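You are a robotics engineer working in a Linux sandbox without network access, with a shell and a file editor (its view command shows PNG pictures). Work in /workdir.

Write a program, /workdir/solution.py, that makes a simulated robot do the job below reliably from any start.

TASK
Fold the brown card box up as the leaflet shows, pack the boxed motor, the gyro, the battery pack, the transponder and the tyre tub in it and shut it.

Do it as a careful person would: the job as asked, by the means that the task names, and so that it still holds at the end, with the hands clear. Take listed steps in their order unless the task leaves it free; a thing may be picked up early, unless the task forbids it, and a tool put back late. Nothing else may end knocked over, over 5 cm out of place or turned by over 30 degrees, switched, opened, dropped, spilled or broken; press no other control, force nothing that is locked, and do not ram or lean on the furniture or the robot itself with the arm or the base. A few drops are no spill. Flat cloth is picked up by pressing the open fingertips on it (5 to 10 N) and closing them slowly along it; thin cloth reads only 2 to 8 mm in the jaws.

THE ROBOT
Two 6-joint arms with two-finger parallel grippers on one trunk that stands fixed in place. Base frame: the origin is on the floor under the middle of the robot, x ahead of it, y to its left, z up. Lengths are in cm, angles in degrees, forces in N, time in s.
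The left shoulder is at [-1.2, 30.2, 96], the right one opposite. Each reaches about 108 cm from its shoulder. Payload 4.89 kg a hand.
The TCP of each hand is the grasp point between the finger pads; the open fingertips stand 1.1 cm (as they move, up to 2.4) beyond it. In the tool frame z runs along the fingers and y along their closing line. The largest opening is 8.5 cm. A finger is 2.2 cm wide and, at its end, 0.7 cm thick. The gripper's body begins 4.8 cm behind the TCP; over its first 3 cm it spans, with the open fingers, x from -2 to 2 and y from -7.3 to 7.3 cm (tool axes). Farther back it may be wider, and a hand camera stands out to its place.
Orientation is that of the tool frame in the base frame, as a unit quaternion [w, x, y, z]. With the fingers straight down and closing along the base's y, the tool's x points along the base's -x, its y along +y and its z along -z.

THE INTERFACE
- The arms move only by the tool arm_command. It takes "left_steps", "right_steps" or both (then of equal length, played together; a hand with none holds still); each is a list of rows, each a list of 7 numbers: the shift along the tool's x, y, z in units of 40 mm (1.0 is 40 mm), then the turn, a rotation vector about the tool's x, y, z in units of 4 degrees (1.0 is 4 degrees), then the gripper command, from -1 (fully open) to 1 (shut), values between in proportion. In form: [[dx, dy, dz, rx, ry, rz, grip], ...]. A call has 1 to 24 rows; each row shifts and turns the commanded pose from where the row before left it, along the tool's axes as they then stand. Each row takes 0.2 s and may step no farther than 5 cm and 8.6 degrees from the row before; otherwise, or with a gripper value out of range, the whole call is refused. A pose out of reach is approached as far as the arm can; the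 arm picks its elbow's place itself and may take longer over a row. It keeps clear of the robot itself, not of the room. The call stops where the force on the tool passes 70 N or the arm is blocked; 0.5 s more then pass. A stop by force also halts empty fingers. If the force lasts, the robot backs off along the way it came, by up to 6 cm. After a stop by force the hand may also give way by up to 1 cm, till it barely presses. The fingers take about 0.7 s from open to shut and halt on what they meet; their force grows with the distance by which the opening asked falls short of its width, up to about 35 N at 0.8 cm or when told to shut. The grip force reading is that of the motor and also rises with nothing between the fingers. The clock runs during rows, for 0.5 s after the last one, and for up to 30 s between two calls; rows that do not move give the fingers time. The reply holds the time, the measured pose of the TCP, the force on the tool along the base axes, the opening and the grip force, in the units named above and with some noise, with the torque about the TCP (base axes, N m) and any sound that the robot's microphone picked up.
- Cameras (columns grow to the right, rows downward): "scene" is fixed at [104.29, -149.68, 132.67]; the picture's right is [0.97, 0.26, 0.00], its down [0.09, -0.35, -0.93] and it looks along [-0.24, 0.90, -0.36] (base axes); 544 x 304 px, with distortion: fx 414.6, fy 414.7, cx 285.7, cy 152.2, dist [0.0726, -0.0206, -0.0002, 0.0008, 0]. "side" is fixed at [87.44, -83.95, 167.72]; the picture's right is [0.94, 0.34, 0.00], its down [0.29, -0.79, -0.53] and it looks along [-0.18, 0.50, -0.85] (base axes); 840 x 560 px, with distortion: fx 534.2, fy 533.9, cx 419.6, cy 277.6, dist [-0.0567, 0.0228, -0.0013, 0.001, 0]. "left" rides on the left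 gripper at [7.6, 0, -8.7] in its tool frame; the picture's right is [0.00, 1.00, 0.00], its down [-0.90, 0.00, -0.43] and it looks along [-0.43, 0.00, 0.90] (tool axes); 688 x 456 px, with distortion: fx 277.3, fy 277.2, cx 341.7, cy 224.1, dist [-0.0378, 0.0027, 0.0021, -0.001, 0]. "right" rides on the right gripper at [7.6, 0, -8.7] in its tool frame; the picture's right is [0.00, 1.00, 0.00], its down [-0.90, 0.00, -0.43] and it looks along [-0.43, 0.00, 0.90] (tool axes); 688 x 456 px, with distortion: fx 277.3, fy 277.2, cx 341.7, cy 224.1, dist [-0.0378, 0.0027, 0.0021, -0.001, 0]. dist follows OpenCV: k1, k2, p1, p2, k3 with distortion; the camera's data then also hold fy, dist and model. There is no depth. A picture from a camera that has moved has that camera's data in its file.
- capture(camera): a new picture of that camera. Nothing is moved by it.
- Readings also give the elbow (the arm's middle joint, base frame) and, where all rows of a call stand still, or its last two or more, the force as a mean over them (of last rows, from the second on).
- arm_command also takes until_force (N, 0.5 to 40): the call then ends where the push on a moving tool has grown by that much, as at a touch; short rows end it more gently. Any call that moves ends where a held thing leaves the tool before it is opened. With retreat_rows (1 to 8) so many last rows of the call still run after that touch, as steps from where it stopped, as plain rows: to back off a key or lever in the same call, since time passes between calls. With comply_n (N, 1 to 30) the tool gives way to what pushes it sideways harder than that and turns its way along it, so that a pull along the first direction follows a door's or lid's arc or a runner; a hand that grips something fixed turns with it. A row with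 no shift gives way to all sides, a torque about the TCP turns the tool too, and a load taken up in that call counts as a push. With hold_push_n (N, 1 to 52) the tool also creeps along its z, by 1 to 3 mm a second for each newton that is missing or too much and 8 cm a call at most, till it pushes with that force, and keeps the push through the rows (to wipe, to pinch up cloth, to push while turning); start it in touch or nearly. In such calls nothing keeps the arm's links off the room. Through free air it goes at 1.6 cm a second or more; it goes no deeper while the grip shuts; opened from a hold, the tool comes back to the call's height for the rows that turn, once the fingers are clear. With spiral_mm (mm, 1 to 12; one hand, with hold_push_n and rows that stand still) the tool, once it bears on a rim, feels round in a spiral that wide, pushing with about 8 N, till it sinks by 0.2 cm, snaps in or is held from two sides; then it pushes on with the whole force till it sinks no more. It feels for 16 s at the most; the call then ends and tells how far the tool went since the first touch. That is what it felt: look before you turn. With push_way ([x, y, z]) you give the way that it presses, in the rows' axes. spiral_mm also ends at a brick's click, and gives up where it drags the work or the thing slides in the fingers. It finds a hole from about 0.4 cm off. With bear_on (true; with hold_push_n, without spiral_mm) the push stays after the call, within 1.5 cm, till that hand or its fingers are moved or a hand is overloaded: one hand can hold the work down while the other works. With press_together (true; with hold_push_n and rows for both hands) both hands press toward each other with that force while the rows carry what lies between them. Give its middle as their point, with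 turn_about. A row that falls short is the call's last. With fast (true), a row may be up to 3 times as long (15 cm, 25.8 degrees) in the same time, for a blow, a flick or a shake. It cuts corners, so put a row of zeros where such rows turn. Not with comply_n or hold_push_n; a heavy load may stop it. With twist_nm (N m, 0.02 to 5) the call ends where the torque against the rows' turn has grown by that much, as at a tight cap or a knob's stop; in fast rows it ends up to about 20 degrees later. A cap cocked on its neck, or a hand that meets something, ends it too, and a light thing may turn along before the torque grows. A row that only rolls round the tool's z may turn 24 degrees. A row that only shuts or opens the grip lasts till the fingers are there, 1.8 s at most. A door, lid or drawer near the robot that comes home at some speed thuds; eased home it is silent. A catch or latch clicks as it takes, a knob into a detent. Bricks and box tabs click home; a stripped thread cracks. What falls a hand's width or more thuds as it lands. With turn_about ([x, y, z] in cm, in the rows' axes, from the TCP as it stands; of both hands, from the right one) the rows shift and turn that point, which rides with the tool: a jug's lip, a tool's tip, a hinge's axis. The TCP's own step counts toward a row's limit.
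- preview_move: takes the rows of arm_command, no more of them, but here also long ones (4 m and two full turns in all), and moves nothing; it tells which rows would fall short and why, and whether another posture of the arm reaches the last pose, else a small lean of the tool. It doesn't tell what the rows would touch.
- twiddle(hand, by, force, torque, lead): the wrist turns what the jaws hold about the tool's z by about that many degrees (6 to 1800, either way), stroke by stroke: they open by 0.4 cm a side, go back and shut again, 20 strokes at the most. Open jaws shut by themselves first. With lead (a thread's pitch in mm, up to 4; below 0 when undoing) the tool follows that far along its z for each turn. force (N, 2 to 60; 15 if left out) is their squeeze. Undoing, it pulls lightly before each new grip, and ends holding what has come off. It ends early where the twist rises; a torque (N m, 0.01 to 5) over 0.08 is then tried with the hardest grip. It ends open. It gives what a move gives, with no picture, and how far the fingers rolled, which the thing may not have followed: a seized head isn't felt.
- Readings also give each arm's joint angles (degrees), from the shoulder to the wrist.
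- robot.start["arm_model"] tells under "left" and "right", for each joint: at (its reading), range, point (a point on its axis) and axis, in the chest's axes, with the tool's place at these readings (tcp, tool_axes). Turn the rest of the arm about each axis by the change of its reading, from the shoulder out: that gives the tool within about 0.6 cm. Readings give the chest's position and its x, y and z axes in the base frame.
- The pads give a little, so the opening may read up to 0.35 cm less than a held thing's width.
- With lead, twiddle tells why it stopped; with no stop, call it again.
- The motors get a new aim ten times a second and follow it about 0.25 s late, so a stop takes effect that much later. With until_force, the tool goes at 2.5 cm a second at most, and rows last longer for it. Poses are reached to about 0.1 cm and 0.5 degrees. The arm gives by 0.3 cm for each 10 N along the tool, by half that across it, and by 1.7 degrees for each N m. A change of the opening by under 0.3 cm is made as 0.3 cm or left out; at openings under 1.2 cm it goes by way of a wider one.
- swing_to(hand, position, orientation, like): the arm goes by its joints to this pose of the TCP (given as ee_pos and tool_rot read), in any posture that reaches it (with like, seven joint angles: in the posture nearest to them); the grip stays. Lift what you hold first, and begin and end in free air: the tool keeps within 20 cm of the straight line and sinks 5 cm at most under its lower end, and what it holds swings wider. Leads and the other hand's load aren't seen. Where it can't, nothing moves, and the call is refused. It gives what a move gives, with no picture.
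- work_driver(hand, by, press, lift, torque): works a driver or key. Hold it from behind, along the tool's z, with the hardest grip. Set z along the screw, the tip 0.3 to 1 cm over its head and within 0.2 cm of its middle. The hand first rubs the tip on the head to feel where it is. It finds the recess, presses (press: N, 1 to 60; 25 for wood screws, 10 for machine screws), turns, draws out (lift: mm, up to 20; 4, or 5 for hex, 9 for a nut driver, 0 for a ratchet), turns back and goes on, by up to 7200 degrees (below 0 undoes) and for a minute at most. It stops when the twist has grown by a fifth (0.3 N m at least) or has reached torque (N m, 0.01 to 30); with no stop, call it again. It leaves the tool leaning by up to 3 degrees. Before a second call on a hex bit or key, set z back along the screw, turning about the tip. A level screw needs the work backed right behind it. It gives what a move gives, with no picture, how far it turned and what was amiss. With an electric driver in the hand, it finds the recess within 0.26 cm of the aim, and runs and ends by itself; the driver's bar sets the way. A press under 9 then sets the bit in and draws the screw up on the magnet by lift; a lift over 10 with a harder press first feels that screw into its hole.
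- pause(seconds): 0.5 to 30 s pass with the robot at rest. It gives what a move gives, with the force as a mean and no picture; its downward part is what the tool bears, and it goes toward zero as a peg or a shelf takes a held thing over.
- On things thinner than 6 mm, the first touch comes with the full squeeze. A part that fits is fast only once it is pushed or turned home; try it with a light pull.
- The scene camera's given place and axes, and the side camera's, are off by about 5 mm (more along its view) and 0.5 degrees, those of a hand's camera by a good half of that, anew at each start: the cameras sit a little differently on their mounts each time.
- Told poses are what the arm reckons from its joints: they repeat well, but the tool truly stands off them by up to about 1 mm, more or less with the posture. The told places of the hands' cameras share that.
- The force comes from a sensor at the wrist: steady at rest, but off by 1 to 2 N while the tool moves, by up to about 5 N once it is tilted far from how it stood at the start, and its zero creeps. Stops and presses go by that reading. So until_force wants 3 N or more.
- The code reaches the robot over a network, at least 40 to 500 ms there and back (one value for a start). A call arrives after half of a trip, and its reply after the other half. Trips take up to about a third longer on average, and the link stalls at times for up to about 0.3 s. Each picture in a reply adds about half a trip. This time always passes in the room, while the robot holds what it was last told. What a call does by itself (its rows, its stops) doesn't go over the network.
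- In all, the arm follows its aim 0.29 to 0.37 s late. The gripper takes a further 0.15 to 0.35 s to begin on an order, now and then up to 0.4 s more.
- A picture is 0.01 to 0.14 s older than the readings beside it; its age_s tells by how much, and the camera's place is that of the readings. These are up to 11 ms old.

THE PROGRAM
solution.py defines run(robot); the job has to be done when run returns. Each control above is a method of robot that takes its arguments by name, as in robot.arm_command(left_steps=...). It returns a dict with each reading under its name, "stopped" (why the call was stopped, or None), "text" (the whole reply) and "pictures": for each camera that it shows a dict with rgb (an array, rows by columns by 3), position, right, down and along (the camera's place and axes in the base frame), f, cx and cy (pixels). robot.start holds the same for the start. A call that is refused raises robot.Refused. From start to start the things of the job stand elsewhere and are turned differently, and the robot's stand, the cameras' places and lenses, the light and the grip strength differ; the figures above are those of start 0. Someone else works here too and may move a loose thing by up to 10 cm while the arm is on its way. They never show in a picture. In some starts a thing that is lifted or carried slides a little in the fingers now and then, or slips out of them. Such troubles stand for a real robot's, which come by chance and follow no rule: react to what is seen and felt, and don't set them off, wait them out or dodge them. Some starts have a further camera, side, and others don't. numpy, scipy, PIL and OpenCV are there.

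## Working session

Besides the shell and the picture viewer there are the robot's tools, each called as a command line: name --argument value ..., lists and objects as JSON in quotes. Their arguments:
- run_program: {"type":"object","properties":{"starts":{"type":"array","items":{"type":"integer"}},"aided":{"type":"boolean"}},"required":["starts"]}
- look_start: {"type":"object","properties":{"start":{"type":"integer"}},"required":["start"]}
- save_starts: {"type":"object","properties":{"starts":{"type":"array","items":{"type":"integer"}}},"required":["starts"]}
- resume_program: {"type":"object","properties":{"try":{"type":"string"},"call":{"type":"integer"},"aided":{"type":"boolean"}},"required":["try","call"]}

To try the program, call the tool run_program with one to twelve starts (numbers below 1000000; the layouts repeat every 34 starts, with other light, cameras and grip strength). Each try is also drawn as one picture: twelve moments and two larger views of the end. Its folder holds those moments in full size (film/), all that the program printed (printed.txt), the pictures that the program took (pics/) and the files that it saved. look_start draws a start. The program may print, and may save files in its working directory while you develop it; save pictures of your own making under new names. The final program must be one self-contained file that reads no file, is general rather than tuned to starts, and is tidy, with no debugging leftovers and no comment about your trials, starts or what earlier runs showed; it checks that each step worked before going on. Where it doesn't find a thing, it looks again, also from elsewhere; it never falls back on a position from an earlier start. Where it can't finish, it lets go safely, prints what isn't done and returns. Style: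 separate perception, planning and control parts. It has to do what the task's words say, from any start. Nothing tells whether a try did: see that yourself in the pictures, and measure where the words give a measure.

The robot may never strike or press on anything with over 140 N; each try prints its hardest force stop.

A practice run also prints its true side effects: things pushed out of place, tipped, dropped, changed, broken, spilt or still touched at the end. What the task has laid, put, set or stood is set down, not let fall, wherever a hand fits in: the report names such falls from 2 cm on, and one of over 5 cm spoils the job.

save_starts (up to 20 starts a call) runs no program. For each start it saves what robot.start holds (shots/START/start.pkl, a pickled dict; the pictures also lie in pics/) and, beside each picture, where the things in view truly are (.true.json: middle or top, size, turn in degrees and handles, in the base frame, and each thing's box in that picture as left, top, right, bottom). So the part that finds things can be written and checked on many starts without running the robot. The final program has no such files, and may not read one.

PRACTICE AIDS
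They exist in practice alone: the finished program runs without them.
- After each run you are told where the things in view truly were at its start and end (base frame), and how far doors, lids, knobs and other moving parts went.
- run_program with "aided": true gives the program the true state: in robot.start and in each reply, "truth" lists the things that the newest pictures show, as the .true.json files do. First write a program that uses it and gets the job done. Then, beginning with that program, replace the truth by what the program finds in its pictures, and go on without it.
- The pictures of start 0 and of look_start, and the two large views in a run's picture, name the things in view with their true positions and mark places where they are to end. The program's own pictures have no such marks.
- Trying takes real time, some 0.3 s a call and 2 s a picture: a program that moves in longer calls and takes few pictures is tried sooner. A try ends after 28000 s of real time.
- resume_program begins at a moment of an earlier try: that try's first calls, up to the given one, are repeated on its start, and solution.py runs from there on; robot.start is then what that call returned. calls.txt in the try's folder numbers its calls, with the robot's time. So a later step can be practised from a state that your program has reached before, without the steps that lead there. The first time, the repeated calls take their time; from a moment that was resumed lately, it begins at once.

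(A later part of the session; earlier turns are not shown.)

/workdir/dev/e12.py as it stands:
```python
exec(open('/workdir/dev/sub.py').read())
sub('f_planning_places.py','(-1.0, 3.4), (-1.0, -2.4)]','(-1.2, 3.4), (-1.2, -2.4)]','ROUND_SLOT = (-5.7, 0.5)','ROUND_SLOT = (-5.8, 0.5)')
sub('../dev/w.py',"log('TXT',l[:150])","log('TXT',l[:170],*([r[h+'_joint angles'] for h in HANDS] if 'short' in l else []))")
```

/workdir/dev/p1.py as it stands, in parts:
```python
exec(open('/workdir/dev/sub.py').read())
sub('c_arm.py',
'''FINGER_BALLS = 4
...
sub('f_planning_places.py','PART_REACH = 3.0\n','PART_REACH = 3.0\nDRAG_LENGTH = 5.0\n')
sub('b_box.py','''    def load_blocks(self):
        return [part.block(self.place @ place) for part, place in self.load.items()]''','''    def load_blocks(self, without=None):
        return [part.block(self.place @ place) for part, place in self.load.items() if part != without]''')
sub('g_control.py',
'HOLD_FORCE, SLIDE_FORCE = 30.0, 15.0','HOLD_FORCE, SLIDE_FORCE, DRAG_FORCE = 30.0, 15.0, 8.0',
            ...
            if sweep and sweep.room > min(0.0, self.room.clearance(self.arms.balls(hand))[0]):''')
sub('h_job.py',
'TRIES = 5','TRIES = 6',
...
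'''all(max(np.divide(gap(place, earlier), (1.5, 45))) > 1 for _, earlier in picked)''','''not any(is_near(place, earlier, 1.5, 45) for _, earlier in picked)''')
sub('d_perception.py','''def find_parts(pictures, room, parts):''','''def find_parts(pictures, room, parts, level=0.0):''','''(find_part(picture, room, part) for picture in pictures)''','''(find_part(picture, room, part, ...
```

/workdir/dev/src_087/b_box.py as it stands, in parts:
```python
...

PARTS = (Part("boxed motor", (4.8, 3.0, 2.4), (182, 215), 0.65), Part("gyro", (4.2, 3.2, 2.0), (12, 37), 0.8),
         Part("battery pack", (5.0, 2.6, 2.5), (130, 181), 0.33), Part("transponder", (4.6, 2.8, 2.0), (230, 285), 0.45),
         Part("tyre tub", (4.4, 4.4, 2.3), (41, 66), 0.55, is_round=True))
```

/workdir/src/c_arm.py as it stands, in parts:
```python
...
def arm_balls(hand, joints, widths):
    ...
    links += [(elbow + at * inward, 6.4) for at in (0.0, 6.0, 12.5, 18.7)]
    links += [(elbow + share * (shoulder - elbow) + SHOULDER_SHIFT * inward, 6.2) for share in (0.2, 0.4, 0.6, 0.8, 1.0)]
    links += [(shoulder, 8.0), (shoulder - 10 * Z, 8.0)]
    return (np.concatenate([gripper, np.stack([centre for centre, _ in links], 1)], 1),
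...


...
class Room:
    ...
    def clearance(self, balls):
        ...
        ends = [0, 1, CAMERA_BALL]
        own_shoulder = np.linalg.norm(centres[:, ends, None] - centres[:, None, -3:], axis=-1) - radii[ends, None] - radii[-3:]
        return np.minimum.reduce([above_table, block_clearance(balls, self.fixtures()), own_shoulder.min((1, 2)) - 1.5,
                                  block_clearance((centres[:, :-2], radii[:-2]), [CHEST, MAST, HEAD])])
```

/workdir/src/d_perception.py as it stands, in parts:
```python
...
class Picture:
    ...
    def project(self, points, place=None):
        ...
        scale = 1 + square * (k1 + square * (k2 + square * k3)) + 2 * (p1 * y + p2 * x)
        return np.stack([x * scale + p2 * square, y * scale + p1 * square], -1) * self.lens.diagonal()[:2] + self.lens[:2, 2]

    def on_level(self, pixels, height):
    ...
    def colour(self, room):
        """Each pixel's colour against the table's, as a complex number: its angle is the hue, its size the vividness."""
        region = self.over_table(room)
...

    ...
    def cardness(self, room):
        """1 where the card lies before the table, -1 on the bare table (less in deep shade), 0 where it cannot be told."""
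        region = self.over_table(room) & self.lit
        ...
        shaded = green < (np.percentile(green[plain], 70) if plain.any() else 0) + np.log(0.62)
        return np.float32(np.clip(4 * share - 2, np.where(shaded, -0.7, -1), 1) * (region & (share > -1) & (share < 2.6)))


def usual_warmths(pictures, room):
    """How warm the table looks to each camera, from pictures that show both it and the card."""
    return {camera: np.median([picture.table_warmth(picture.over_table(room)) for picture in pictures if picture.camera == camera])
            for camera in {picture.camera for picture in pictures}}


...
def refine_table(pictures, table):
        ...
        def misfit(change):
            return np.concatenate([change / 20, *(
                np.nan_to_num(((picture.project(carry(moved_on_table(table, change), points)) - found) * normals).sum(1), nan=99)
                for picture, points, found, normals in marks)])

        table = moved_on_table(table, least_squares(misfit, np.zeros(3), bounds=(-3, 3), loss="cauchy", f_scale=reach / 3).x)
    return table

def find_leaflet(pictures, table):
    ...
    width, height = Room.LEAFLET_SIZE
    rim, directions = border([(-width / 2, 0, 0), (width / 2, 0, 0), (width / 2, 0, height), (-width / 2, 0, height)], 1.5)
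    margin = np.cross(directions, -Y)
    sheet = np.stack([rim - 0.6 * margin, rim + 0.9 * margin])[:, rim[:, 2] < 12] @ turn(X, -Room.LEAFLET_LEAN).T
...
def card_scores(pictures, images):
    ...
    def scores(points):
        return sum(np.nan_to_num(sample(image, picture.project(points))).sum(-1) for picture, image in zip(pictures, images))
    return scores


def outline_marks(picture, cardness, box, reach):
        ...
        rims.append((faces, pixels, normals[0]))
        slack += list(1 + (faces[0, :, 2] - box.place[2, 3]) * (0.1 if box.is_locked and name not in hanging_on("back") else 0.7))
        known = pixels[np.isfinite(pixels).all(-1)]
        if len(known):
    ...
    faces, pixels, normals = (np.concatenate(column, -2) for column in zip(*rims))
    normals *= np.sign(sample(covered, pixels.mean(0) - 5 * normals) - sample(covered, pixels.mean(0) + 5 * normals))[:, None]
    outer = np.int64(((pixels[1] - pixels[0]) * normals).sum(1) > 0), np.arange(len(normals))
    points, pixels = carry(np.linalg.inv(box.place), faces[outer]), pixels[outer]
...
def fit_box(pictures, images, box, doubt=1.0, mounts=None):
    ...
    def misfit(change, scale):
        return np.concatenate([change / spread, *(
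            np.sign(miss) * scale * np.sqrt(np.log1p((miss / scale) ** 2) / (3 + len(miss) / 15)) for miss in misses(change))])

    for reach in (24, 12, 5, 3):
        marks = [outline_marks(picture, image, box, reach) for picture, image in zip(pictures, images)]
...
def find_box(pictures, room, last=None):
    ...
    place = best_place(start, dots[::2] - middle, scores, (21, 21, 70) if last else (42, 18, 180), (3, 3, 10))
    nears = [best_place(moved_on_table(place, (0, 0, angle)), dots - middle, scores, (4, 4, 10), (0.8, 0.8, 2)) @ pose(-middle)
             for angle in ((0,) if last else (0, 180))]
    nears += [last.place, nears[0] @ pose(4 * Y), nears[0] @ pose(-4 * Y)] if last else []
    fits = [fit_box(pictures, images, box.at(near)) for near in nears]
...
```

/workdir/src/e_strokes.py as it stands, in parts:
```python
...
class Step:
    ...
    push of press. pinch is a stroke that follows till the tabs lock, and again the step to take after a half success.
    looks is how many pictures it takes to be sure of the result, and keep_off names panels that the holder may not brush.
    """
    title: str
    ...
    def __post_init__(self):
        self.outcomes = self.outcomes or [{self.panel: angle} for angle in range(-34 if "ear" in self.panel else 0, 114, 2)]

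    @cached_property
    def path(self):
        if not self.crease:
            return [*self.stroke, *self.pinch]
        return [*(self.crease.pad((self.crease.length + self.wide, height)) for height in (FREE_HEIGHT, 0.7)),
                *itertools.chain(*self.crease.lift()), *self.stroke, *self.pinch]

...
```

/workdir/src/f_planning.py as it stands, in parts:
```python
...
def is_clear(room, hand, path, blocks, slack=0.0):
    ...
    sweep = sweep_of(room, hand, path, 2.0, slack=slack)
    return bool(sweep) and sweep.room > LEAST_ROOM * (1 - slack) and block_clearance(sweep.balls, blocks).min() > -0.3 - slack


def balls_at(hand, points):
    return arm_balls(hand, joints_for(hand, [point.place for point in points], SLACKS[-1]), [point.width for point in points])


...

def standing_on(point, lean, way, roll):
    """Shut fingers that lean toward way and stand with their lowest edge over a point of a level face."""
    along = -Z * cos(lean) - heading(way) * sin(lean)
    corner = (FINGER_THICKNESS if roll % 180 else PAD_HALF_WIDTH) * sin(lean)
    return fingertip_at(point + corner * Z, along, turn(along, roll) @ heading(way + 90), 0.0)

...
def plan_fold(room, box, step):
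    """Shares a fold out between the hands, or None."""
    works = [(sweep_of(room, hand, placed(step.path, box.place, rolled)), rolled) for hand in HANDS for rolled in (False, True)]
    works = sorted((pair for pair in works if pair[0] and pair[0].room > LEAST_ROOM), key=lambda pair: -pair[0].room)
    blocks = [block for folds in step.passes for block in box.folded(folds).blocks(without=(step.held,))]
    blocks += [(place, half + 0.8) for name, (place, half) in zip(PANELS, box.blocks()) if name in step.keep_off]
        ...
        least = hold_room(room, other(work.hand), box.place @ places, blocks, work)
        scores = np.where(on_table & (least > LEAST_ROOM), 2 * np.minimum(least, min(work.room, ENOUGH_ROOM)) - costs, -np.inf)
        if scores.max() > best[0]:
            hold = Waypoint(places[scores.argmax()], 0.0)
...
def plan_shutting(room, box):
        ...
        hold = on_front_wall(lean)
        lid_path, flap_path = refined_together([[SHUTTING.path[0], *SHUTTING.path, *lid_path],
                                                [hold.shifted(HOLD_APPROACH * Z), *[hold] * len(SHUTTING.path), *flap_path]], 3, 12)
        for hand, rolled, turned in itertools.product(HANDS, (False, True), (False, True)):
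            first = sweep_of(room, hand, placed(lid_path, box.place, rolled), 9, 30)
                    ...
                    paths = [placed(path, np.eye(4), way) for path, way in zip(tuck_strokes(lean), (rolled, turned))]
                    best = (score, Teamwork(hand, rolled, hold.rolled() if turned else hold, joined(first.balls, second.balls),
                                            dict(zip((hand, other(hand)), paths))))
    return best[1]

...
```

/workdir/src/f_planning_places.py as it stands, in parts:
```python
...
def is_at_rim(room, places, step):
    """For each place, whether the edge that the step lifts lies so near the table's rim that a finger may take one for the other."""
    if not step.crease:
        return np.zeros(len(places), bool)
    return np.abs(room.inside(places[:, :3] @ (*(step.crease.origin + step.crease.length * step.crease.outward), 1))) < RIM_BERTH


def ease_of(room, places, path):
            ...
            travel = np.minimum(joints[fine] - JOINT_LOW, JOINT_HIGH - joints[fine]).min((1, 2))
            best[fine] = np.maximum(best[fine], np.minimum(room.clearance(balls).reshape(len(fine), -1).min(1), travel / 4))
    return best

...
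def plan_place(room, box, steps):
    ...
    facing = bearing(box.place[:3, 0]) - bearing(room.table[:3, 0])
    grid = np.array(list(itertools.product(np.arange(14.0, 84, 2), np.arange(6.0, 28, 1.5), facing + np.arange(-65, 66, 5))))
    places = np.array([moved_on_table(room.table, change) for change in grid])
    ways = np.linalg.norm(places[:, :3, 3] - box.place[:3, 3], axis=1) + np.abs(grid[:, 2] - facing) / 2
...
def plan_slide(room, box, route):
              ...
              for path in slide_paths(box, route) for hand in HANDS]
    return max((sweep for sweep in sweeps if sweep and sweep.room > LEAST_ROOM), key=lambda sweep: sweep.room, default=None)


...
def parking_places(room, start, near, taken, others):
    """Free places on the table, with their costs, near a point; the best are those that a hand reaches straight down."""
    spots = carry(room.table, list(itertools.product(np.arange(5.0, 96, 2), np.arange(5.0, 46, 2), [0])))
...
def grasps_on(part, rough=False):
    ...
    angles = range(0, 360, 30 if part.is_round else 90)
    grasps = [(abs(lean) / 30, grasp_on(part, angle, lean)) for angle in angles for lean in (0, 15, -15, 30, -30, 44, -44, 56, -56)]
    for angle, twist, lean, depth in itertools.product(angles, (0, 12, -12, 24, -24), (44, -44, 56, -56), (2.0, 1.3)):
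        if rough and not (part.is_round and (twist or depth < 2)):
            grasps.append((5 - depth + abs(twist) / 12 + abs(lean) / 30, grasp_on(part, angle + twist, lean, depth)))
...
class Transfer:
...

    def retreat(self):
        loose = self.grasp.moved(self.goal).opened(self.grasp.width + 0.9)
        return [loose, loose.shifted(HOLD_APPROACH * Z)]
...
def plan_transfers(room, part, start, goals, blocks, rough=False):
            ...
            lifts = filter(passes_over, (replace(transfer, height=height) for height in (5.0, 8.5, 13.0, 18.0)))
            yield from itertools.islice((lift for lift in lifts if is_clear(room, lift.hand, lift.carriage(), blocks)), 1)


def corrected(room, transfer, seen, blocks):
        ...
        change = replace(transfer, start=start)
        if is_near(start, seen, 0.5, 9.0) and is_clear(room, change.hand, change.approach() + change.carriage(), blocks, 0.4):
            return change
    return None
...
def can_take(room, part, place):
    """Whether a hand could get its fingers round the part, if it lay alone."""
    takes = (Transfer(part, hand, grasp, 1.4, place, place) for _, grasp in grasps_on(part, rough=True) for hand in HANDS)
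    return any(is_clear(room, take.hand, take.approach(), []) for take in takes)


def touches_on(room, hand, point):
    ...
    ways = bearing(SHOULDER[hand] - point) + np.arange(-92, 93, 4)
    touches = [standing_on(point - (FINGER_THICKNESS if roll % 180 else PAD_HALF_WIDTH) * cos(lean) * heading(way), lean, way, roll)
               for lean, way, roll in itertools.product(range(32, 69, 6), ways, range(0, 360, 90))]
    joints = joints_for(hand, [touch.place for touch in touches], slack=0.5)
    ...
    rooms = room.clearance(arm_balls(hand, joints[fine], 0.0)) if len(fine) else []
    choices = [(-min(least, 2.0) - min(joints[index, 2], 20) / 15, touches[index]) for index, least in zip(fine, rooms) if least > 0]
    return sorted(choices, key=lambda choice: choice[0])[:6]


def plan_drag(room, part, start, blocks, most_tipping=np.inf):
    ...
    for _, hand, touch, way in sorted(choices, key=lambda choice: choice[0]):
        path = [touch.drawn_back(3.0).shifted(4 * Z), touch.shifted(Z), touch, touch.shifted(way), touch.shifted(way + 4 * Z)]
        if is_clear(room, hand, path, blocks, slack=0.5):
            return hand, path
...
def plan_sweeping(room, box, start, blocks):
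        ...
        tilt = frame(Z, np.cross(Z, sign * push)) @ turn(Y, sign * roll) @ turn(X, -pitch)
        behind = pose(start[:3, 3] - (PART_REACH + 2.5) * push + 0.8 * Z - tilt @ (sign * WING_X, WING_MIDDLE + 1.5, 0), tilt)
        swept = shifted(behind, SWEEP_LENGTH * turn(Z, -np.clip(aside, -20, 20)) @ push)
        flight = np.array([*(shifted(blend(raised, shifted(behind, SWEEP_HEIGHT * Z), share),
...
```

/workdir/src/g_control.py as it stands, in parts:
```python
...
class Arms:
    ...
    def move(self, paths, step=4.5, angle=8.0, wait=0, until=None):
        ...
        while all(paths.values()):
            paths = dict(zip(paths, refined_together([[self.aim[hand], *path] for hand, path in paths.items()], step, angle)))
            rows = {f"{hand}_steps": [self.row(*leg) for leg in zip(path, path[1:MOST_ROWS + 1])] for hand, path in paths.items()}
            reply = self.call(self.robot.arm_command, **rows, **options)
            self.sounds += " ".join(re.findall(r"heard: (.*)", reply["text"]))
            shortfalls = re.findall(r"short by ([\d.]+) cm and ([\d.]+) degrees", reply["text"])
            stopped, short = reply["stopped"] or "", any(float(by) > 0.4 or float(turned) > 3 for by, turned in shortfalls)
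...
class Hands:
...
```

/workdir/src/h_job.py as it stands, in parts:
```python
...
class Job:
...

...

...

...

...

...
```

```bash
cd /workdir; sed -n 1,193p src/e_strokes.py; sed -n '/^def plan_travel/,/^def view_places/p' src/f_planning.py | head -60; cp -r src dev/src_107b
```

```text
# ======================================================================================
# Planning: the strokes that fold the card, in the box's frame
# ======================================================================================

RAMP = 6.0
ROW_TIME, SETTING_TIME = 0.2, 2.6
FREE_HEIGHT = 10.0


def dwell(point, seconds=0.8):
    """The hand stays at the point till the fingers have followed, or a crease has taken its set."""
    return [point] * round(seconds / ROW_TIME)


class Crease:
    """The upright plane across a crease, with coordinates (out from the crease, up from the table)."""

    def __init__(self, name, length):
        self.origin, self.outward, self.length = PANELS[name].hinge * (1, 1, 0), PANELS[name].outward, length

    def face(self, angle, radius):
        """The point of the panel's outer face at this radius."""
        return np.array([radius * cos(angle) + CREASE_HEIGHT * sin(angle),
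                         CREASE_HEIGHT * (1 - cos(angle)) + radius * sin(angle)])

    def pad(self, point, lean=RAMP, width=OPEN, finger=1):
        """The end of the outer (1) or inner (-1) finger's pad at a point, with the hand leaning outward."""
        return fingertip_at(self.origin + point[0] * self.outward + point[1] * Z,
                            -Z * cos(lean) - self.outward * sin(lean), self.outward, width, finger)

    def shut_fingers(self, point, lean):
        """The middle of the shut fingers' end at a point, with their flat side toward the crease."""
        return fingertip_at(self.origin + point[0] * self.outward + point[1] * Z,
                            -Z * cos(lean) - self.outward * sin(lean), np.cross(self.outward, Z), 0.0)

    def lift(self, bite=0.4, to=52.0):
        """The pad, pressed on the edge that lies on the table, takes it up by friction; then it leaves the edge."""
        angles = np.linspace(0, to, 9)[1:]
        return ([self.pad(self.face(angle, self.length - depth)) for angle, depth in zip(angles, [bite] + [0.5] * 7)],
                [self.pad(self.face(angle, self.length + 0.9)) for angle in (to - 10, to / 2)])

    def behind(self, angle, lean=RAMP, width=OPEN, ahead=0.2, overlap=1.4):
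        """The pad lies behind the raised panel: at first on its edge, then with its end on the face."""
        if angle >= 90 - lean:
            return self.pad(self.face(angle, self.length - overlap), lean, width)
        point = self.face(angle, self.length) - overlap * np.array([sin(lean), cos(lean)]) - (ahead, 0)
        return self.pad((point[0], max(point[1], 0.25 + 0.8 * sin(lean))), lean, width)

    def push_over(self, to):
        """The pad pushes the raised panel over and lets it spring back."""
        def behind(angle):
            return self.behind(angle, width=np.interp(angle, (90, 120), (OPEN, 4.0)))

        over = [behind(angle) for angle in np.linspace(10, to, int(to / 8))]
        back = [behind(angle) for angle in np.linspace(to, 60, 6)[1:]]
        clear = self.pad(self.face(55, self.length + 1.0))
        return [self.behind(10, ahead=-0.8), *over, *dwell(over[-1], SETTING_TIME), *back, clear, clear.shifted(6 * Z)]


def ear_stroke(side, end, to=163.0):
    """One finger backs the side while the other sweeps the ear round and pinches it to the side."""
    sign, way = SIDES[side], ENDS[end]
    reach, height = 3.8, 3.2
    apex = np.array([sign * (SIDE_X + 0.25), way * EAR_Y, height])

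    def jaws(angle, off=0.0, wider=0.0):
        half = (180 - angle) / 2
        inside = -sign * X * sin(half) - way * Y * cos(half)
        depth = reach * cos(half) - PAD_HALF_WIDTH - CREASE_HEIGHT * sin(half) - off
        return fingertip_at(apex + depth * inside, -Z, np.cross(Z, inside),
                            min(OPEN, 2 * reach * sin(half) + CARD * cos(half) + wider))

    start = jaws(0, off=3.4)
    sweep = [jaws(angle) for angle in np.linspace(0, to, 17)]
    back = [jaws(angle) for angle in (135, 110)] + [jaws(90, off=0.6, wider=2.5)]
    rise = (FREE_HEIGHT - height) * Z
    return [start.shifted(rise), start, *sweep, *dwell(sweep[-1], SETTING_TIME), *back, back[-1].shifted(rise)]


FRONT_CREASE = Crease("front", TOP_Y - WALL_Y + CREASE_HEIGHT)


def roll_over_stroke(start=10.0):
    """One finger stands the front wall up, and the other turns the inner wall down over the ears."""
    wall = TOP_Y - WALL_Y

    def jaws(roll):
        outer = FRONT_CREASE.face(90, wall - np.interp(roll, (90, 160), (1.2, 4.1)))
        crease = (CREASE_HEIGHT + wall) * Y[:2] + (INNER_Y - TOP_Y) * heading(90 + min(roll, 90))[:2]
        inner = crease + FRONT_CREASE.face(90 + roll, np.interp(roll, (110, 150), (3.7, 4.25))) - (0, CREASE_HEIGHT)
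        span = inner - outer
        return FRONT_CREASE.pad(outer, bearing((-span[0], span[1])), np.linalg.norm(span))

    stand_up = [FRONT_CREASE.behind(angle, np.interp(angle, (40, 88), (30, 48)), overlap=1.2)
                for angle in np.linspace(start, 88, 10)]
    return [FRONT_CREASE.behind(start, 30, ahead=-2.0), *stand_up, *(jaws(roll) for roll in (55, *range(70, 151, 10)))]


def pinch_stroke():
    """The pads reach down to the floor and draw the inner wall's edge along it till its tabs stand over their slots."""
    return [point for out, height, lean, width in (
        (0.25, 1.5, 0, 3.6), (0.25, 0.35, 0, 3.6), (0.15, 0.35, 0, 2.6), (0.2, 0.5, 4, 2.0),
        (0.3, 0.8, 7, 1.1), (0.3, 1.0, 4, 0.0), (0.2, 1.05, 0, 0.0))
        for point in dwell(FRONT_CREASE.pad((out, height), lean, width))]


def rocking_stroke():
    """Rocking the shut fingers walks the inner wall's edge on where their squeeze alone is too weak."""
    return [*dwell(FRONT_CREASE.pad((0.3, 1.05), 5, 0.0)), *dwell(FRONT_CREASE.pad((0.2, 1.05), -2, 0.0))]


BACK_CREASE = Crease("back", FLAP_Y - WALL_Y + CREASE_HEIGHT)
TUCKING_BACK = 84.0


def lid_point(back, lid, radius):
    """The point of the lid's outer face at this radius from its crease, in the plane of the back crease."""
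    return (LID_Y - WALL_Y) * heading(back)[:2] + BACK_CREASE.face(back + lid, radius)


def on_lid(back, lid, radius, off=0.0):
    """The open hand leans back, with the end of its upper finger on the lid."""
    angle = back + lid
    lean = np.interp(angle, (8, 36), (43, 50))
    off += FINGER_THICKNESS * max(0.0, sin(angle + lean))
    return BACK_CREASE.pad(lid_point(back, lid, radius) + off * heading(angle - 90)[:2], lean,
                           np.interp(angle, (16, 70), (0.0, OPEN)), finger=-1)


def astride_lid(back, slope):
    """One finger backs the back wall while the other bears on the lid; slope is how far the lid has turned in all."""
    behind = BACK_CREASE.face(back, WALL_HEIGHT - 1.1)
    spans = np.array([lid_point(back, slope - back, radius) - behind for radius in np.linspace(6, 9, 31)])
    span = [np.interp(OPEN, np.linalg.norm(spans, axis=1), part) for part in spans.T]
    return BACK_CREASE.pad(behind, bearing((-span[0], span[1])))


def lower_lid_stroke():
    start = on_lid(8, 0, 12.8, off=0.6)
    rise = [on_lid(back, 4, np.interp(back, (56, 86), (12.6, 10.5))) for back in np.linspace(16, 86, 8)]
    over = [on_lid(90, lid, radius) for lid, radius in ((10, 9.9), (20, 8.8), (30, 7.7), (38, 7.6))]
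    return [start.shifted(5 * Y + 9 * Z), start.shifted(3 * Y + 0.5 * Z), start, *rise, *over,
            astride_lid(90, 136), astride_lid(90, 145)]


def flap_point(back, lid, flap, radius):
    """The point of the flap's outer face at this radius from its crease, in the plane of the back crease."""
    return ((LID_Y - WALL_Y) * heading(back) + (FLAP_Y - LID_Y) * heading(back + lid))[:2] + BACK_CREASE.face(
        back + lid + flap, radius)


def lid_lift_stroke(flap, to=55.0):
    """The fingers take the lid by its flap and lift it, a little taut, so that the back crease gives."""
    def holding(angle, width=0.0):
        slope = angle + flap - 0.2 * angle
        tip = (FLAP_Y - WALL_Y + min(0.12, angle / 30)) * heading(angle) + 1.8 * heading(slope)
        return fingertip_at(BACK_CREASE.origin + tip[0] * Y + (tip[1] + CREASE_HEIGHT) * Z,
                            -Y * cos(slope) - Z * sin(slope), Y, width)

    rest = sprung_back(to)
    return [holding(0, 4.0).drawn_back(5.0).shifted(4 * Z), holding(0, 4.0).drawn_back(4.0), holding(0, 4.0),
            *dwell(holding(0)), *(holding(angle) for angle in np.linspace(0, to, 8)), holding((to + rest) / 2),
            holding(rest), *dwell(holding(rest, 4.0)), holding(rest, 4.0).drawn_back(6.0)]


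def on_flap(slope, flap, radius, lean, off=0.0):
    """The shut fingers, leaning forward, with their inner edge on the flap's outer face."""
    edge = flap_point(TUCKING_BACK, slope - TUCKING_BACK, flap, radius) + off * heading(slope + flap - 90)[:2]
    return FRONT_CREASE.shut_fingers(np.array([-2 * WALL_Y - edge[0], edge[1]]) + PAD_HALF_WIDTH * heading(-lean)[:2], lean)


def on_front_wall(lean):
    return FRONT_CREASE.shut_fingers((0.1, 5.5), lean)


def tuck_strokes(lean):
    """The paths of the hand that lowers the lid and, in step, of that which leaves the front wall to tuck the flap in."""
    hold, back = on_front_wall(lean), TUCKING_BACK
    ready, tucked = on_flap(156, 42, 3.3, lean, off=1.3), on_flap(167, 105, 2.1, lean)
    waiting, away = ready.shifted(-2.5 * Y), tucked.shifted(3 * Z - 5 * Y)
    shares = np.linspace(0.25, 1, 4)
    rows = [(90, 145, hold.shifted(0.6 * Z)), (90, 145, hold.shifted(Z - 5 * Y)), (90, 145, waiting),
            (88, 150, waiting), (back, 157, waiting), (back, 157, ready)]
    rows += [(back, 157, on_flap(156, flap, radius, lean))
             for flap, radius in zip(np.linspace(53, 107, 6), np.linspace(3.3, 2.8, 6))]
    rows += [(back, 157 + 12 * share, on_flap(156 + 11 * share, 107 - 2 * share, 2.8 - 0.7 * share, lean)) for share in shares]
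    rows += [(back + 3 * share, 169 + 6 * share, tucked.shifted(-2.5 * share ** 2 * Y)) for share in shares]
    rows += [(87, 175, away), (89, 178, away), (90, 183, away), (90, 183, away)]
    leave = [astride_lid(90, 181).shifted(0.6 * Y + up * Z) for up in (0.6, 6)]
    return [astride_lid(*row[:2]) for row in rows] + leave, [row[2] for row in rows] + [away] * 2


@dataclass(eq=False)
def plan_travel(room, hand, start, goal, blocks, other_balls=None, snags=()):
    """A path through free air from one waypoint to another that keeps away from the postures in snags, or None.

    The arm may start out folded more tightly than usual.
    """
    slack = next((slack for slack in SLACKS if np.isfinite(joints_for(hand, [start.place], slack)).all()), 1.0)
    ends = joints_for(hand, [start.place, goal.place], slack)
    if np.isnan(ends).any() or (other_balls and ball_clearance(balls_at(hand, [goal]), other_balls)[0] < 0):
        return None
    blocks = [*blocks, room.slab()]

    def free_room(joints):
        least = np.inf
        for width in {start.width, goal.width}:
            balls = arm_balls(hand, joints, width)
            least = np.minimum(least, np.minimum(room.clearance(balls), block_clearance(balls, blocks)))
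            if other_balls:
                least = np.minimum(least, ball_clearance(balls, other_balls) - ARM_GAP)
        return least

    at_ends = free_room(ends) - 0.15

    def is_free(*stops):
        if np.isnan(stops).any():
            return False
        joints = np.concatenate([joint_leg(first, last) for first, last in zip(stops, stops[1:])])
        if any(np.abs(joints - snag).max(1).min() < min(SNAG_BERTH, 0.8 * np.abs(ends - snag).max(1).min()) for snag in snags):
            return False
        needed = np.minimum(ENOUGH_ROOM, (at_ends + 0.04 * np.abs(joints[:, None] - ends).max(2)).min(1))
        return np.isfinite(joints_for(hand, arm_chain(hand, joints)[-1], slack)).all() and (free_room(joints) >= needed).all()

    tops = [joints_for(hand, [shifted(point.place, rise * Z) for point in (start, goal)]) for rise in (6, 12, 20, 30)]
    routes = ([ends[0], *between, ends[1]] for between in [[], *(top[part] for top in tops for part in ([0], [1], [0, 1]))])
    route = next((route for route in routes if is_free(*route)), None) or search_route(ends, is_free)
    if route is None:
        return None
    path = [start]
    for place in arm_chain(hand, np.concatenate([joint_leg(*leg) for leg in zip(route, route[1:])]))[-1][:-1]:
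        if not is_near(path[-1].place, place, 2.4, 4.5):
            path.append(Waypoint(place, goal.width))
    return path[1:] + [goal]


def rest_places(room, hand, start, work, other_balls):
    """Poses for a hand that is not needed, clear of the other's work, the best first."""
    bends = ((-25, 120), (-15, 105), (0, 90), (-25, 105), (-20, 90), (-15, 80))
    joints = np.array([(swivel, lift, elbow, lift + elbow, 90, 0)
                       for swivel in range(-70, 60, 10) for lift, elbow in bends], float)
    balls, places = arm_balls(hand, joints, OPEN), arm_chain(hand, joints)[-1]
    least = np.minimum.reduce([3 * room.clearance(balls), ball_clearance(balls, thinned(work, 4.0)) - ARM_GAP,
                               3 * ball_clearance(balls, other_balls)])
    order = np.argsort(np.linalg.norm(places[:, :3, 3] - start.place[:3, 3], axis=1) / 8 - np.minimum(least, 15))
    return [Waypoint(places[index], start.width) for index in order if least[index] > ENOUGH_ROOM][:6]


def view_places(room, hand, start, target, distance, blocks, wide=None, unlike=()):
```

```bash
cd /workdir; cat > dev/_e.py <<'E'
exec(open('/workdir/dev/sub.py').read())
sub('b_box.py',
'''PARTS = (Part("boxed motor", (4.8, 3.0, 2.4), (182, 215), 0.65), Part("gyro", (4.2, 3.2, 2.0), (12, 37), 0.8),
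         Part("battery pack", (5.0, 2.6, 2.5), (130, 181), 0.33), Part("transponder", (4.6, 2.8, 2.0), (230, 285), 0.45),
         Part("tyre tub", (4.4, 4.4, 2.3), (41, 66), 0.55, is_round=True))
''','''PARTS = (
    Part("boxed motor", (4.8, 3.0, 2.4), (182, 215), 0.65),
    Part("gyro", (4.2, 3.2, 2.0), (12, 37), 0.8),
    Part("battery pack", (5.0, 2.6, 2.5), (130, 181), 0.33),
    Part("transponder", (4.6, 2.8, 2.0), (230, 285), 0.45),
    Part("tyre tub", (4.4, 4.4, 2.3), (41, 66), 0.55, is_round=True),
)
''')
sub('c_arm.py',
'''    links += [(elbow + share * (shoulder - elbow) + SHOULDER_SHIFT * inward, 6.2) for share in (0.2, 0.4, 0.6, 0.8, 1.0)]
''','''    links += [(elbow + share * (shoulder - elbow) + SHOULDER_SHIFT * inward, 6.2) for share in np.arange(1, 6) / 5]
''',
'''        own_shoulder = np.linalg.norm(centres[:, ends, None] - centres[:, None, -3:], axis=-1) - radii[ends, None] - radii[-3:]
''','''        own_shoulder = (np.linalg.norm(centres[:, ends, None] - centres[:, None, -3:], axis=-1)
                        - radii[ends, None] - radii[-3:])
''')
sub('d_perception.py',
'''        return np.stack([x * scale + p2 * square, y * scale + p1 * square], -1) * self.lens.diagonal()[:2] + self.lens[:2, 2]
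''','''        distorted = np.stack([x * scale + p2 * square, y * scale + p1 * square], -1)
        return distorted * self.lens.diagonal()[:2] + self.lens[:2, 2]
''',
'''"""Each pixel's colour against the table's, as a complex number: its angle is the hue, its size the vividness."""''',
'''"""Each pixel's colour against the table's, as a complex number with the hue as its angle."""''',
'''"""1 where the card lies before the table, -1 on the bare table (less in deep shade), 0 where it cannot be told."""''',
'''"""1 where card lies before the table, -1 on the bare table (less in deep shade), 0 where it is unclear."""''',
'''        return np.float32(np.clip(4 * share - 2, np.where(shaded, -0.7, -1), 1) * (region & (share > -1) & (share < 2.6)))
''','''        telling = region & (share > -1) & (share < 2.6)
        return np.float32(np.clip(4 * share - 2, np.where(shaded, -0.7, -1), 1) * telling)
''',
'''    return {camera: np.median([picture.table_warmth(picture.over_table(room)) for picture in pictures if picture.camera == camera])
''','''    return {camera: np.median([picture.table_warmth(picture.over_table(room))
                               for picture in pictures if picture.camera == camera])
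''',
'''            return np.concatenate([change / 20, *(
                np.nan_to_num(((picture.project(carry(moved_on_table(table, change), points)) - found) * normals).sum(1), nan=99)
                for picture, points, found, normals in marks)])

        table = moved_on_table(table, least_squares(misfit, np.zeros(3), bounds=(-3, 3), loss="cauchy", f_scale=reach / 3).x)
''','''            place = moved_on_table(table, change)
            return np.concatenate([change / 20, *(
                np.nan_to_num(((picture.project(carry(place, points)) - found) * normals).sum(1), nan=99)
                for picture, points, found, normals in marks)])

        fit = least_squares(misfit, np.zeros(3), bounds=(-3, 3), loss="cauchy", f_scale=reach / 3)
        table = moved_on_table(table, fit.x)
''',
'''    rim, directions = border([(-width / 2, 0, 0), (width / 2, 0, 0), (width / 2, 0, height), (-width / 2, 0, height)], 1.5)
''','''    corners = [(-width / 2, 0, 0), (width / 2, 0, 0), (width / 2, 0, height), (-width / 2, 0, height)]
    rim, directions = border(corners, 1.5)
''',
'''        return sum(np.nan_to_num(sample(image, picture.project(points))).sum(-1) for picture, image in zip(pictures, images))
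''','''        return sum(np.nan_to_num(sample(image, picture.project(points))).sum(-1)
                   for picture, image in zip(pictures, images))
''',
'''        slack += list(1 + (faces[0, :, 2] - box.place[2, 3]) * (0.1 if box.is_locked and name not in hanging_on("back") else 0.7))
''','''        is_firm = box.is_locked and name not in hanging_on("back")
        slack += list(1 + (faces[0, :, 2] - box.place[2, 3]) * (0.1 if is_firm else 0.7))
''',
'''    normals *= np.sign(sample(covered, pixels.mean(0) - 5 * normals) - sample(covered, pixels.mean(0) + 5 * normals))[:, None]
''','''    middles = pixels.mean(0)
    normals *= np.sign(sample(covered, middles - 5 * normals) - sample(covered, middles + 5 * normals))[:, None]
''',
'''            np.sign(miss) * scale * np.sqrt(np.log1p((miss / scale) ** 2) / (3 + len(miss) / 15)) for miss in misses(change))])
''','''            np.sign(miss) * scale * np.sqrt(np.log1p((miss / scale) ** 2) / (3 + len(miss) / 15))
            for miss in misses(change))])
''',
'''    nears = [best_place(moved_on_table(place, (0, 0, angle)), dots - middle, scores, (4, 4, 10), (0.8, 0.8, 2)) @ pose(-middle)
             for angle in ((0,) if last else (0, 180))]
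''','''    starts = [place] if last else [place, moved_on_table(place, (0, 0, 180))]
    nears = [best_place(start, dots - middle, scores, (4, 4, 10), (0.8, 0.8, 2)) @ pose(-middle) for start in starts]
''')
sub('e_strokes.py',
'''    return FRONT_CREASE.shut_fingers(np.array([-2 * WALL_Y - edge[0], edge[1]]) + PAD_HALF_WIDTH * heading(-lean)[:2], lean)
''','''    middle = np.array([-2 * WALL_Y - edge[0], edge[1]]) + PAD_HALF_WIDTH * heading(-lean)[:2]
    return FRONT_CREASE.shut_fingers(middle, lean)
''',
'''"""The paths of the hand that lowers the lid and, in step, of that which leaves the front wall to tuck the flap in."""''',
'''"""The paths, in step, of the hand that lowers the lid and of that which leaves its hold to tuck the flap in."""''',
'''    rows += [(back, 157 + 12 * share, on_flap(156 + 11 * share, 107 - 2 * share, 2.8 - 0.7 * share, lean)) for share in shares]
''','''    rows += [(back, 157 + 12 * share, on_flap(156 + 11 * share, 107 - 2 * share, 2.8 - 0.7 * share, lean))
             for share in shares]
''',
'''    looks is how many pictures it takes to be sure of the result, and keep_off names panels that the holder may not brush.
''','''    looks is how many pictures it takes to be sure of the result; keep_off names panels that the holder may not brush.
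''',
'''        self.outcomes = self.outcomes or [{self.panel: angle} for angle in range(-34 if "ear" in self.panel else 0, 114, 2)]
''','''        lowest = -34 if "ear" in self.panel else 0
        self.outcomes = self.outcomes or [{self.panel: angle} for angle in range(lowest, 114, 2)]
''')
sub('f_planning.py',
'''    return bool(sweep) and sweep.room > LEAST_ROOM * (1 - slack) and block_clearance(sweep.balls, blocks).min() > -0.3 - slack
''','''    return (bool(sweep) and sweep.room > LEAST_ROOM * (1 - slack)
            and block_clearance(sweep.balls, blocks).min() > -0.3 - slack)
''',
'''    return arm_balls(hand, joints_for(hand, [point.place for point in points], SLACKS[-1]), [point.width for point in points])
''','''    joints = joints_for(hand, [point.place for point in points], SLACKS[-1])
    return arm_balls(hand, joints, [point.width for point in points])
''',
'''    works = [(sweep_of(room, hand, placed(step.path, box.place, rolled)), rolled) for hand in HANDS for rolled in (False, True)]
''','''    works = [(sweep_of(room, hand, placed(step.path, box.place, rolled)), rolled)
             for hand in HANDS for rolled in (False, True)]
''',
'''        scores = np.where(on_table & (least > LEAST_ROOM), 2 * np.minimum(least, min(work.room, ENOUGH_ROOM)) - costs, -np.inf)
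''','''        merits = 2 * np.minimum(least, min(work.room, ENOUGH_ROOM)) - costs
        scores = np.where(on_table & (least > LEAST_ROOM), merits, -np.inf)
''',
'''        lid_path, flap_path = refined_together([[SHUTTING.path[0], *SHUTTING.path, *lid_path],
                                                [hold.shifted(HOLD_APPROACH * Z), *[hold] * len(SHUTTING.path), *flap_path]], 3, 12)
''','''        lowering = [SHUTTING.path[0], *SHUTTING.path]
        holding = [hold.shifted(HOLD_APPROACH * Z), *[hold] * len(SHUTTING.path)]
        lid_path, flap_path = refined_together([lowering + lid_path, holding + flap_path], 3, 12)
''',
'''                    best = (score, Teamwork(hand, rolled, hold.rolled() if turned else hold, joined(first.balls, second.balls),
                                            dict(zip((hand, other(hand)), paths))))
''','''                    best = (score, Teamwork(hand, rolled, hold.rolled() if turned else hold,
                                            joined(first.balls, second.balls), dict(zip((hand, other(hand)), paths))))
''',
'''    at_ends = free_room(ends) - 0.15
''','''    at_ends = free_room(ends) - 0.15
    berths = [min(SNAG_BERTH, 0.8 * np.abs(ends - snag).max(1).min()) for snag in snags]
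''',
'''        if any(np.abs(joints - snag).max(1).min() < min(SNAG_BERTH, 0.8 * np.abs(ends - snag).max(1).min()) for snag in snags):
''','''        if any(np.abs(joints - snag).max(1).min() < berth for snag, berth in zip(snags, berths)):
''',
'''        return np.isfinite(joints_for(hand, arm_chain(hand, joints)[-1], slack)).all() and (free_room(joints) >= needed).all()
''','''        in_reach = np.isfinite(joints_for(hand, arm_chain(hand, joints)[-1], slack)).all()
        return in_reach and (free_room(joints) >= needed).all()
''',
'''    routes = ([ends[0], *between, ends[1]] for between in [[], *(top[part] for top in tops for part in ([0], [1], [0, 1]))])
''','''    detours = [[], *(top[part] for top in tops for part in ([0], [1], [0, 1]))]
    routes = ([ends[0], *detour, ends[1]] for detour in detours)
''')
sub('f_planning_places.py',
'''    """For each place, whether the edge that the step lifts lies so near the table's rim that a finger may take one for the other."""
''','''    """For each place, whether a finger could take the table's rim for the edge that the step lifts."""
''',
'''    return np.abs(room.inside(places[:, :3] @ (*(step.crease.origin + step.crease.length * step.crease.outward), 1))) < RIM_BERTH
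''','''    edge = step.crease.origin + step.crease.length * step.crease.outward
    return np.abs(room.inside(places[:, :3] @ (*edge, 1))) < RIM_BERTH
''',
'''            best[fine] = np.maximum(best[fine], np.minimum(room.clearance(balls).reshape(len(fine), -1).min(1), travel / 4))
''','''            least = room.clearance(balls).reshape(len(fine), -1).min(1)
            best[fine] = np.maximum(best[fine], np.minimum(least, travel / 4))
''',
'''    grid = np.array(list(itertools.product(np.arange(14.0, 84, 2), np.arange(6.0, 28, 1.5), facing + np.arange(-65, 66, 5))))
''','''    angles = facing + np.arange(-65, 66, 5)
    grid = np.array(list(itertools.product(np.arange(14.0, 84, 2), np.arange(6.0, 28, 1.5), angles)))
''',
'''    return max((sweep for sweep in sweeps if sweep and sweep.room > LEAST_ROOM), key=lambda sweep: sweep.room, default=None)
''','''    sweeps = [sweep for sweep in sweeps if sweep and sweep.room > LEAST_ROOM]
    return max(sweeps, key=lambda sweep: sweep.room, default=None)
''',
'''"""Free places on the table, with their costs, near a point; the best are those that a hand reaches straight down."""''',
'''"""Free places on the table near a point, with their costs; the best are those reached straight down."""''',
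'''    grasps = [(abs(lean) / 30, grasp_on(part, angle, lean)) for angle in angles for lean in (0, 15, -15, 30, -30, 44, -44, 56, -56)]
''','''    grasps = [(abs(lean) / 30, grasp_on(part, angle, lean))
              for angle in angles for lean in (0, 15, -15, 30, -30, 44, -44, 56, -56)]
''',
'''            yield from itertools.islice((lift for lift in lifts if is_clear(room, lift.hand, lift.carriage(), blocks)), 1)
''','''            clear = (lift for lift in lifts if is_clear(room, lift.hand, lift.carriage(), blocks))
            yield from itertools.islice(clear, 1)
''',
'''        if is_near(start, seen, 0.5, 9.0) and is_clear(room, change.hand, change.approach() + change.carriage(), blocks, 0.4):
''','''        if is_near(start, seen, 0.5, 9.0) and is_clear(room, change.hand, change.path(), blocks, 0.4):
''',
'''    def retreat(self):
''','''    def path(self):
        return self.approach() + self.carriage()

    def retreat(self):
''',
'''    takes = (Transfer(part, hand, grasp, 1.4, place, place) for _, grasp in grasps_on(part, rough=True) for hand in HANDS)
''','''    takes = (Transfer(part, hand, grasp, 1.4, place, place)
             for _, grasp in grasps_on(part, rough=True) for hand in HANDS)
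''',
'''    touches = [standing_on(point - (FINGER_THICKNESS if roll % 180 else PAD_HALF_WIDTH) * cos(lean) * heading(way), lean, way, roll)
''','''    touches = [standing_on(point - half_end(roll) * cos(lean) * heading(way), lean, way, roll)
''',
'''    choices = [(-min(least, 2.0) - min(joints[index, 2], 20) / 15, touches[index]) for index, least in zip(fine, rooms) if least > 0]
''','''    choices = [(-min(least, 2.0) - min(joints[index, 2], 20) / 15, touches[index])
               for index, least in zip(fine, rooms) if least > 0]
''',
'''        path = [touch.drawn_back(3.0).shifted(4 * Z), touch.shifted(Z), touch, touch.shifted(way), touch.shifted(way + 4 * Z)]
''','''        path = [touch.drawn_back(3.0).shifted(4 * Z), *(touch.shifted(by) for by in (Z, 0, way, way + 4 * Z))]
''',
'''        behind = pose(start[:3, 3] - (PART_REACH + 2.5) * push + 0.8 * Z - tilt @ (sign * WING_X, WING_MIDDLE + 1.5, 0), tilt)
''','''        wing = tilt @ (sign * WING_X, WING_MIDDLE + 1.5, 0)
        behind = pose(start[:3, 3] - (PART_REACH + 2.5) * push + 0.8 * Z - wing, tilt)
''')
sub('f_planning.py',
'''def standing_on(point, lean, way, roll):
''','''def half_end(roll):
    """Half the size of the shut fingers' end, in the direction in which they lean."""
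    return FINGER_THICKNESS if roll % 180 else PAD_HALF_WIDTH


def standing_on(point, lean, way, roll):
''',
'''    corner = (FINGER_THICKNESS if roll % 180 else PAD_HALF_WIDTH) * sin(lean)
    return fingertip_at(point + corner * Z, along,''','''    return fingertip_at(point + half_end(roll) * sin(lean) * Z, along,''')
sub('g_control.py',
'''            paths = dict(zip(paths, refined_together([[self.aim[hand], *path] for hand, path in paths.items()], step, angle)))
            rows = {f"{hand}_steps": [self.row(*leg) for leg in zip(path, path[1:MOST_ROWS + 1])] for hand, path in paths.items()}
''','''            whole = [[self.aim[hand], *path] for hand, path in paths.items()]
            paths = dict(zip(paths, refined_together(whole, step, angle)))
            rows = {f"{hand}_steps": [self.row(*leg) for leg in zip(path, path[1:MOST_ROWS + 1])]
                    for hand, path in paths.items()}
''',
'''            stopped, short = reply["stopped"] or "", any(float(by) > 0.4 or float(turned) > 3 for by, turned in shortfalls)
''','''            short = any(float(by) > 0.4 or float(turned) > 3 for by, turned in shortfalls)
            stopped = reply["stopped"] or ""
''',
'''            for cost, view in view_places(self.room, hand, self.arms.aim[hand], target, distance, blocks, wide, unlike)[:4]:
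                choices.append((cost + (ball_clearance(bystander, sight_balls(view, target))[0] < ENOUGH_ROOM), hand, view))
''','''            views = view_places(self.room, hand, self.arms.aim[hand], target, distance, blocks, wide, unlike)
            for cost, view in views[:4]:
                is_blocked = ball_clearance(bystander, sight_balls(view, target))[0] < ENOUGH_ROOM
                choices.append((cost + is_blocked, hand, view))
''',
'''"""Lifts the flat panel by its edge; returns the box's place as it was felt, and whether the edge stayed on the pad."""''',
'''"""Lifts the flat panel by its edge; returns the box's place as felt, and whether the edge stayed on the pad."""''')
sub('h_job.py',
'''        self.first_pictures = [Picture(camera, shot) for camera, shot in robot.start["pictures"].items() if camera != "side"]
''','''        self.first_pictures = [Picture(camera, shot)
                               for camera, shot in robot.start["pictures"].items() if camera != "side"]
''',
'''        return ([step.title for step in self.steps if step in FOLDING] + [f"pack the {part.name}" for part in self.unpacked()]
                + [step.title for step in self.steps if step in CLOSING])
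''','''        return [*(step.title for step in self.steps if step in FOLDING),
                *(f"pack the {part.name}" for part in self.unpacked()),
                *(step.title for step in self.steps if step in CLOSING)]
''',
'''        pictures = [picture for spot in WIDE_VIEWS for picture in self.view(carry(table, (*spot, 0)), 52, wide=table[:3, 0])]
''','''        pictures = [picture for spot in WIDE_VIEWS
                    for picture in self.view(carry(table, (*spot, 0)), 52, wide=table[:3, 0])]
''',
'''        raise Trouble(f"the card has not stayed as it should on trying to {step.title}" if box else "the box is not in sight")
''','''        if box is None:
            raise Trouble("the box is not in sight")
        raise Trouble(f"the card has not stayed as it should on trying to {step.title}")
''',
'''        return parking_places(self.room, self.loose[part], near, taken, [place for each, place in self.loose.items() if each != part])
''','''        others = [place for each, place in self.loose.items() if each != part]
        return parking_places(self.room, self.loose[part], near, taken, others)
''',
'''                place, stayed = self.hands.lift_edge(team.hand, work.crease, place, team.rolled, work.press, self.attempt)
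''','''                place, stayed = self.hands.lift_edge(team.hand, work.crease, place, team.rolled, work.press,
                                                     self.attempt)
''',
'''            stops = self.parking_places(part, (start + self.box.place)[:3, 3] / 2, card_balls(self.box, [self.box.place]))
''','''            halfway = (start + self.box.place)[:3, 3] / 2
            stops = self.parking_places(part, halfway, card_balls(self.box, [self.box.place]))
''',
'''"""Takes a part toward a slot in the box, the nearest first and the round one last; returns whether one was left."""''',
'''"""Takes a part toward its slot, the nearest first and the round one last; returns whether one was left."""''',
'''        for part in [part for part, place in self.box.load.items() if off_slot(part, place) > 1.1 and part not in self.tidied]:
''','''        astray = [part for part, place in self.box.load.items() if off_slot(part, place) > 1.1]
        for part in [part for part in astray if part not in self.tidied]:
''',
'''self.hands.reach(transfer.hand, transfer.approach() + transfer.carriage(), self.about())''','''self.hands.reach(transfer.hand, transfer.path(), self.about())''',
'''self.hands.bring(hand, transfer.approach() + transfer.carriage(), self.about())''','''self.hands.bring(hand, transfer.path(), self.about())''')
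E
python dev/_e.py; awk 'length>120{print FILENAME":"FNR": "$0}' src/*.py; dev/mk.sh; python -m pyflakes solution.py 2>&1 | head; cat dev/both.sh; wc -l solution.py; grep -n "^# ====" -B3 solution.py | sed -n 1,40p | grep -v "^--" | head -5
```

```text
python3.13: No module named pyflakes
#!/bin/bash
# dev/both.sh "[layouts]" [save|load]
cd /workdir; python dev/fake.py "list($1)[::2]" $2 > tmp/f0.txt 2>&1 & python dev/fake.py "list($1)[1::2]" $2 > tmp/f1.txt 2>&1; wait
cat tmp/f0.txt tmp/f1.txt | sort -n | sed 's/Mishap: //g; s/cal4 //g' | cut -c1-${W:-220}
2743 solution.py
22-    """A step that cannot be done or did not work."""
23-
24-
25:# ======================================================================================
26-# Geometry
```

```bash
cd /workdir; time dev/both.sh "[0,4,11,28]"; cat > dev/_c.py <<'E'
# unused names / undefined globals in solution.py
import ast,builtins,symtable,re
s=open('/workdir/solution.py').read(); t=ast.parse(s)
top=symtable.symtable(s,'s','exec'); defined={x.get_name() for x in top.get_symbols() if x.is_assigned() or x.is_imported() or x.is_namespace()}
used=set()
def walk(tab):
    for x in tab.get_symbols():
        if x.is_referenced() and (x.is_global() or tab is top): used.add(x.get_name())
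        if tab.get_type()=='function' and x.is_local() and not x.is_referenced() and not x.is_parameter() and x.get_name()!='_' and not any(x.get_name() in [y.get_name() for y in c.get_symbols()] for c in tab.get_children()): print('unused local',tab.get_name(),x.get_name())
    for c in tab.get_children(): walk(c)
walk(top)
print('undefined',used-defined-set(dir(builtins))); print('unused',defined-used)
attrs={n.attr for n in ast.walk(t) if isinstance(n,ast.Attribute)}|{n.id for n in ast.walk(t) if isinstance(n,ast.Name)}
print('unused methods',[f.name for c in ast.walk(t) if isinstance(c,ast.ClassDef) for f in c.body if isinstance(f,ast.FunctionDef) and f.name not in attrs and not f.name.startswith('__')])
print([l for l in s.split('\n') if re.search(r'#',l) and not re.match(r'\s*# (=|-)',l)])
E
python dev/_c.py
```

```text
0 tyrL0h5>7,5 Sr53,15,0 Sr51,14,1 r3 r4 r2 r4 r3 r4 r3 r4 Sr48,12,1 r3 l3 l4 gyrR15h8@-1,3,1 batR15h8@4,3,1 traR0h8@4,-2,1 boxR30h8@-1,-2,-1 tyrR0h8@-6,1,1 l3 l3 OK | sim 1030 calls 323 pics 69 cpu 67
4 tyrR0h5>7,31 Sl42,14,22 Sr39,12,24 Sr38,12,24 r3 l4 r0 l0 r2 l2 l3 l4 r3 r4 Sl52,14,29 r3 boxL15h8@4,3,-1 gyrL30h8@4,-2,1 traR15h8@-1,3,-1 tyrR44h8@-6,0,-0 [no hand can take the battery pack.] [Stopped: no success in 8
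11 tyrR0h5>7,31 Sl42,14,22 Sr39,12,24 Sr38,12,24 r3 l4 r0 l0 r2 l2 l3 l4 r3 r4 Sl52,13,29 r3 boxL30h8@4,3,-1 batL15h8@-1,3,-1 Dgyrl56>80,34 Dgyrl38>78,32 gyrL44h5>75,21 gyrL0h8@4,-2,-1 traL30h8@-1,-2,-1 tyrR0h5>27,21 tyr
28 traR0h5>9,29 tyrR0h5>7,21 Sl43,15,14 Sl39,14,23 Sr38,14,25 r3 l4 r0 tyrR0h5>19,27 Sr38,9,12 Sl38,8,10 l3 r2 l3 l3 l4 r3 Sl42,14,20 r4 r4 Sl42,14,20 traR0h8@4,3,-1 batL30h8@4,-2,-1 boxL30h8@-1,-2,1 tyrR0h8@-6,1,-0 [no 
unused local dots motions
unused local rim motions
unused local blocks motions
unused local refined_together index
unused local refined_together result
unused local refined_together start
unused local arm_balls wrist
unused local arm_balls inward
unused local arm_balls link
unused local fold_state tops
unused local score motions
unused local push_over behind
unused local plan_travel rise
unused local rest_places bends
unused local plan_route back
unused local plan_route sway
unused local plan_route detour
unused local slide_paths grip
unused local slide_paths angles
unused local slide_paths rolled
unused local slide_paths start
unused local genexpr along
unused local genexpr closing
unused local plan_transfers cost
unused local passes_over corners
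unused local drag depth
undefined {'self'}
unused {'run'}
unused methods []
['# Geometry', '# Model of the box and of the parts', "# The box's frame lies on the table under the middle of its floor: y points to the lid and", '# x to the right side. Panels are given as they lie in the flat blank.', '# Model of the arms and the room', '# Perception', "# Planning: the strokes that fold the card, in the box's frame", '# Planning: which hand does what, and how it gets there', '# Planning: where the box and the parts go', '# Control', '        # What the finger has met may be the rim or the card; the level just behind it tells which.', '# The job']
real	6m1.901s
user	8m50.157s
sys	0m9.568s
```

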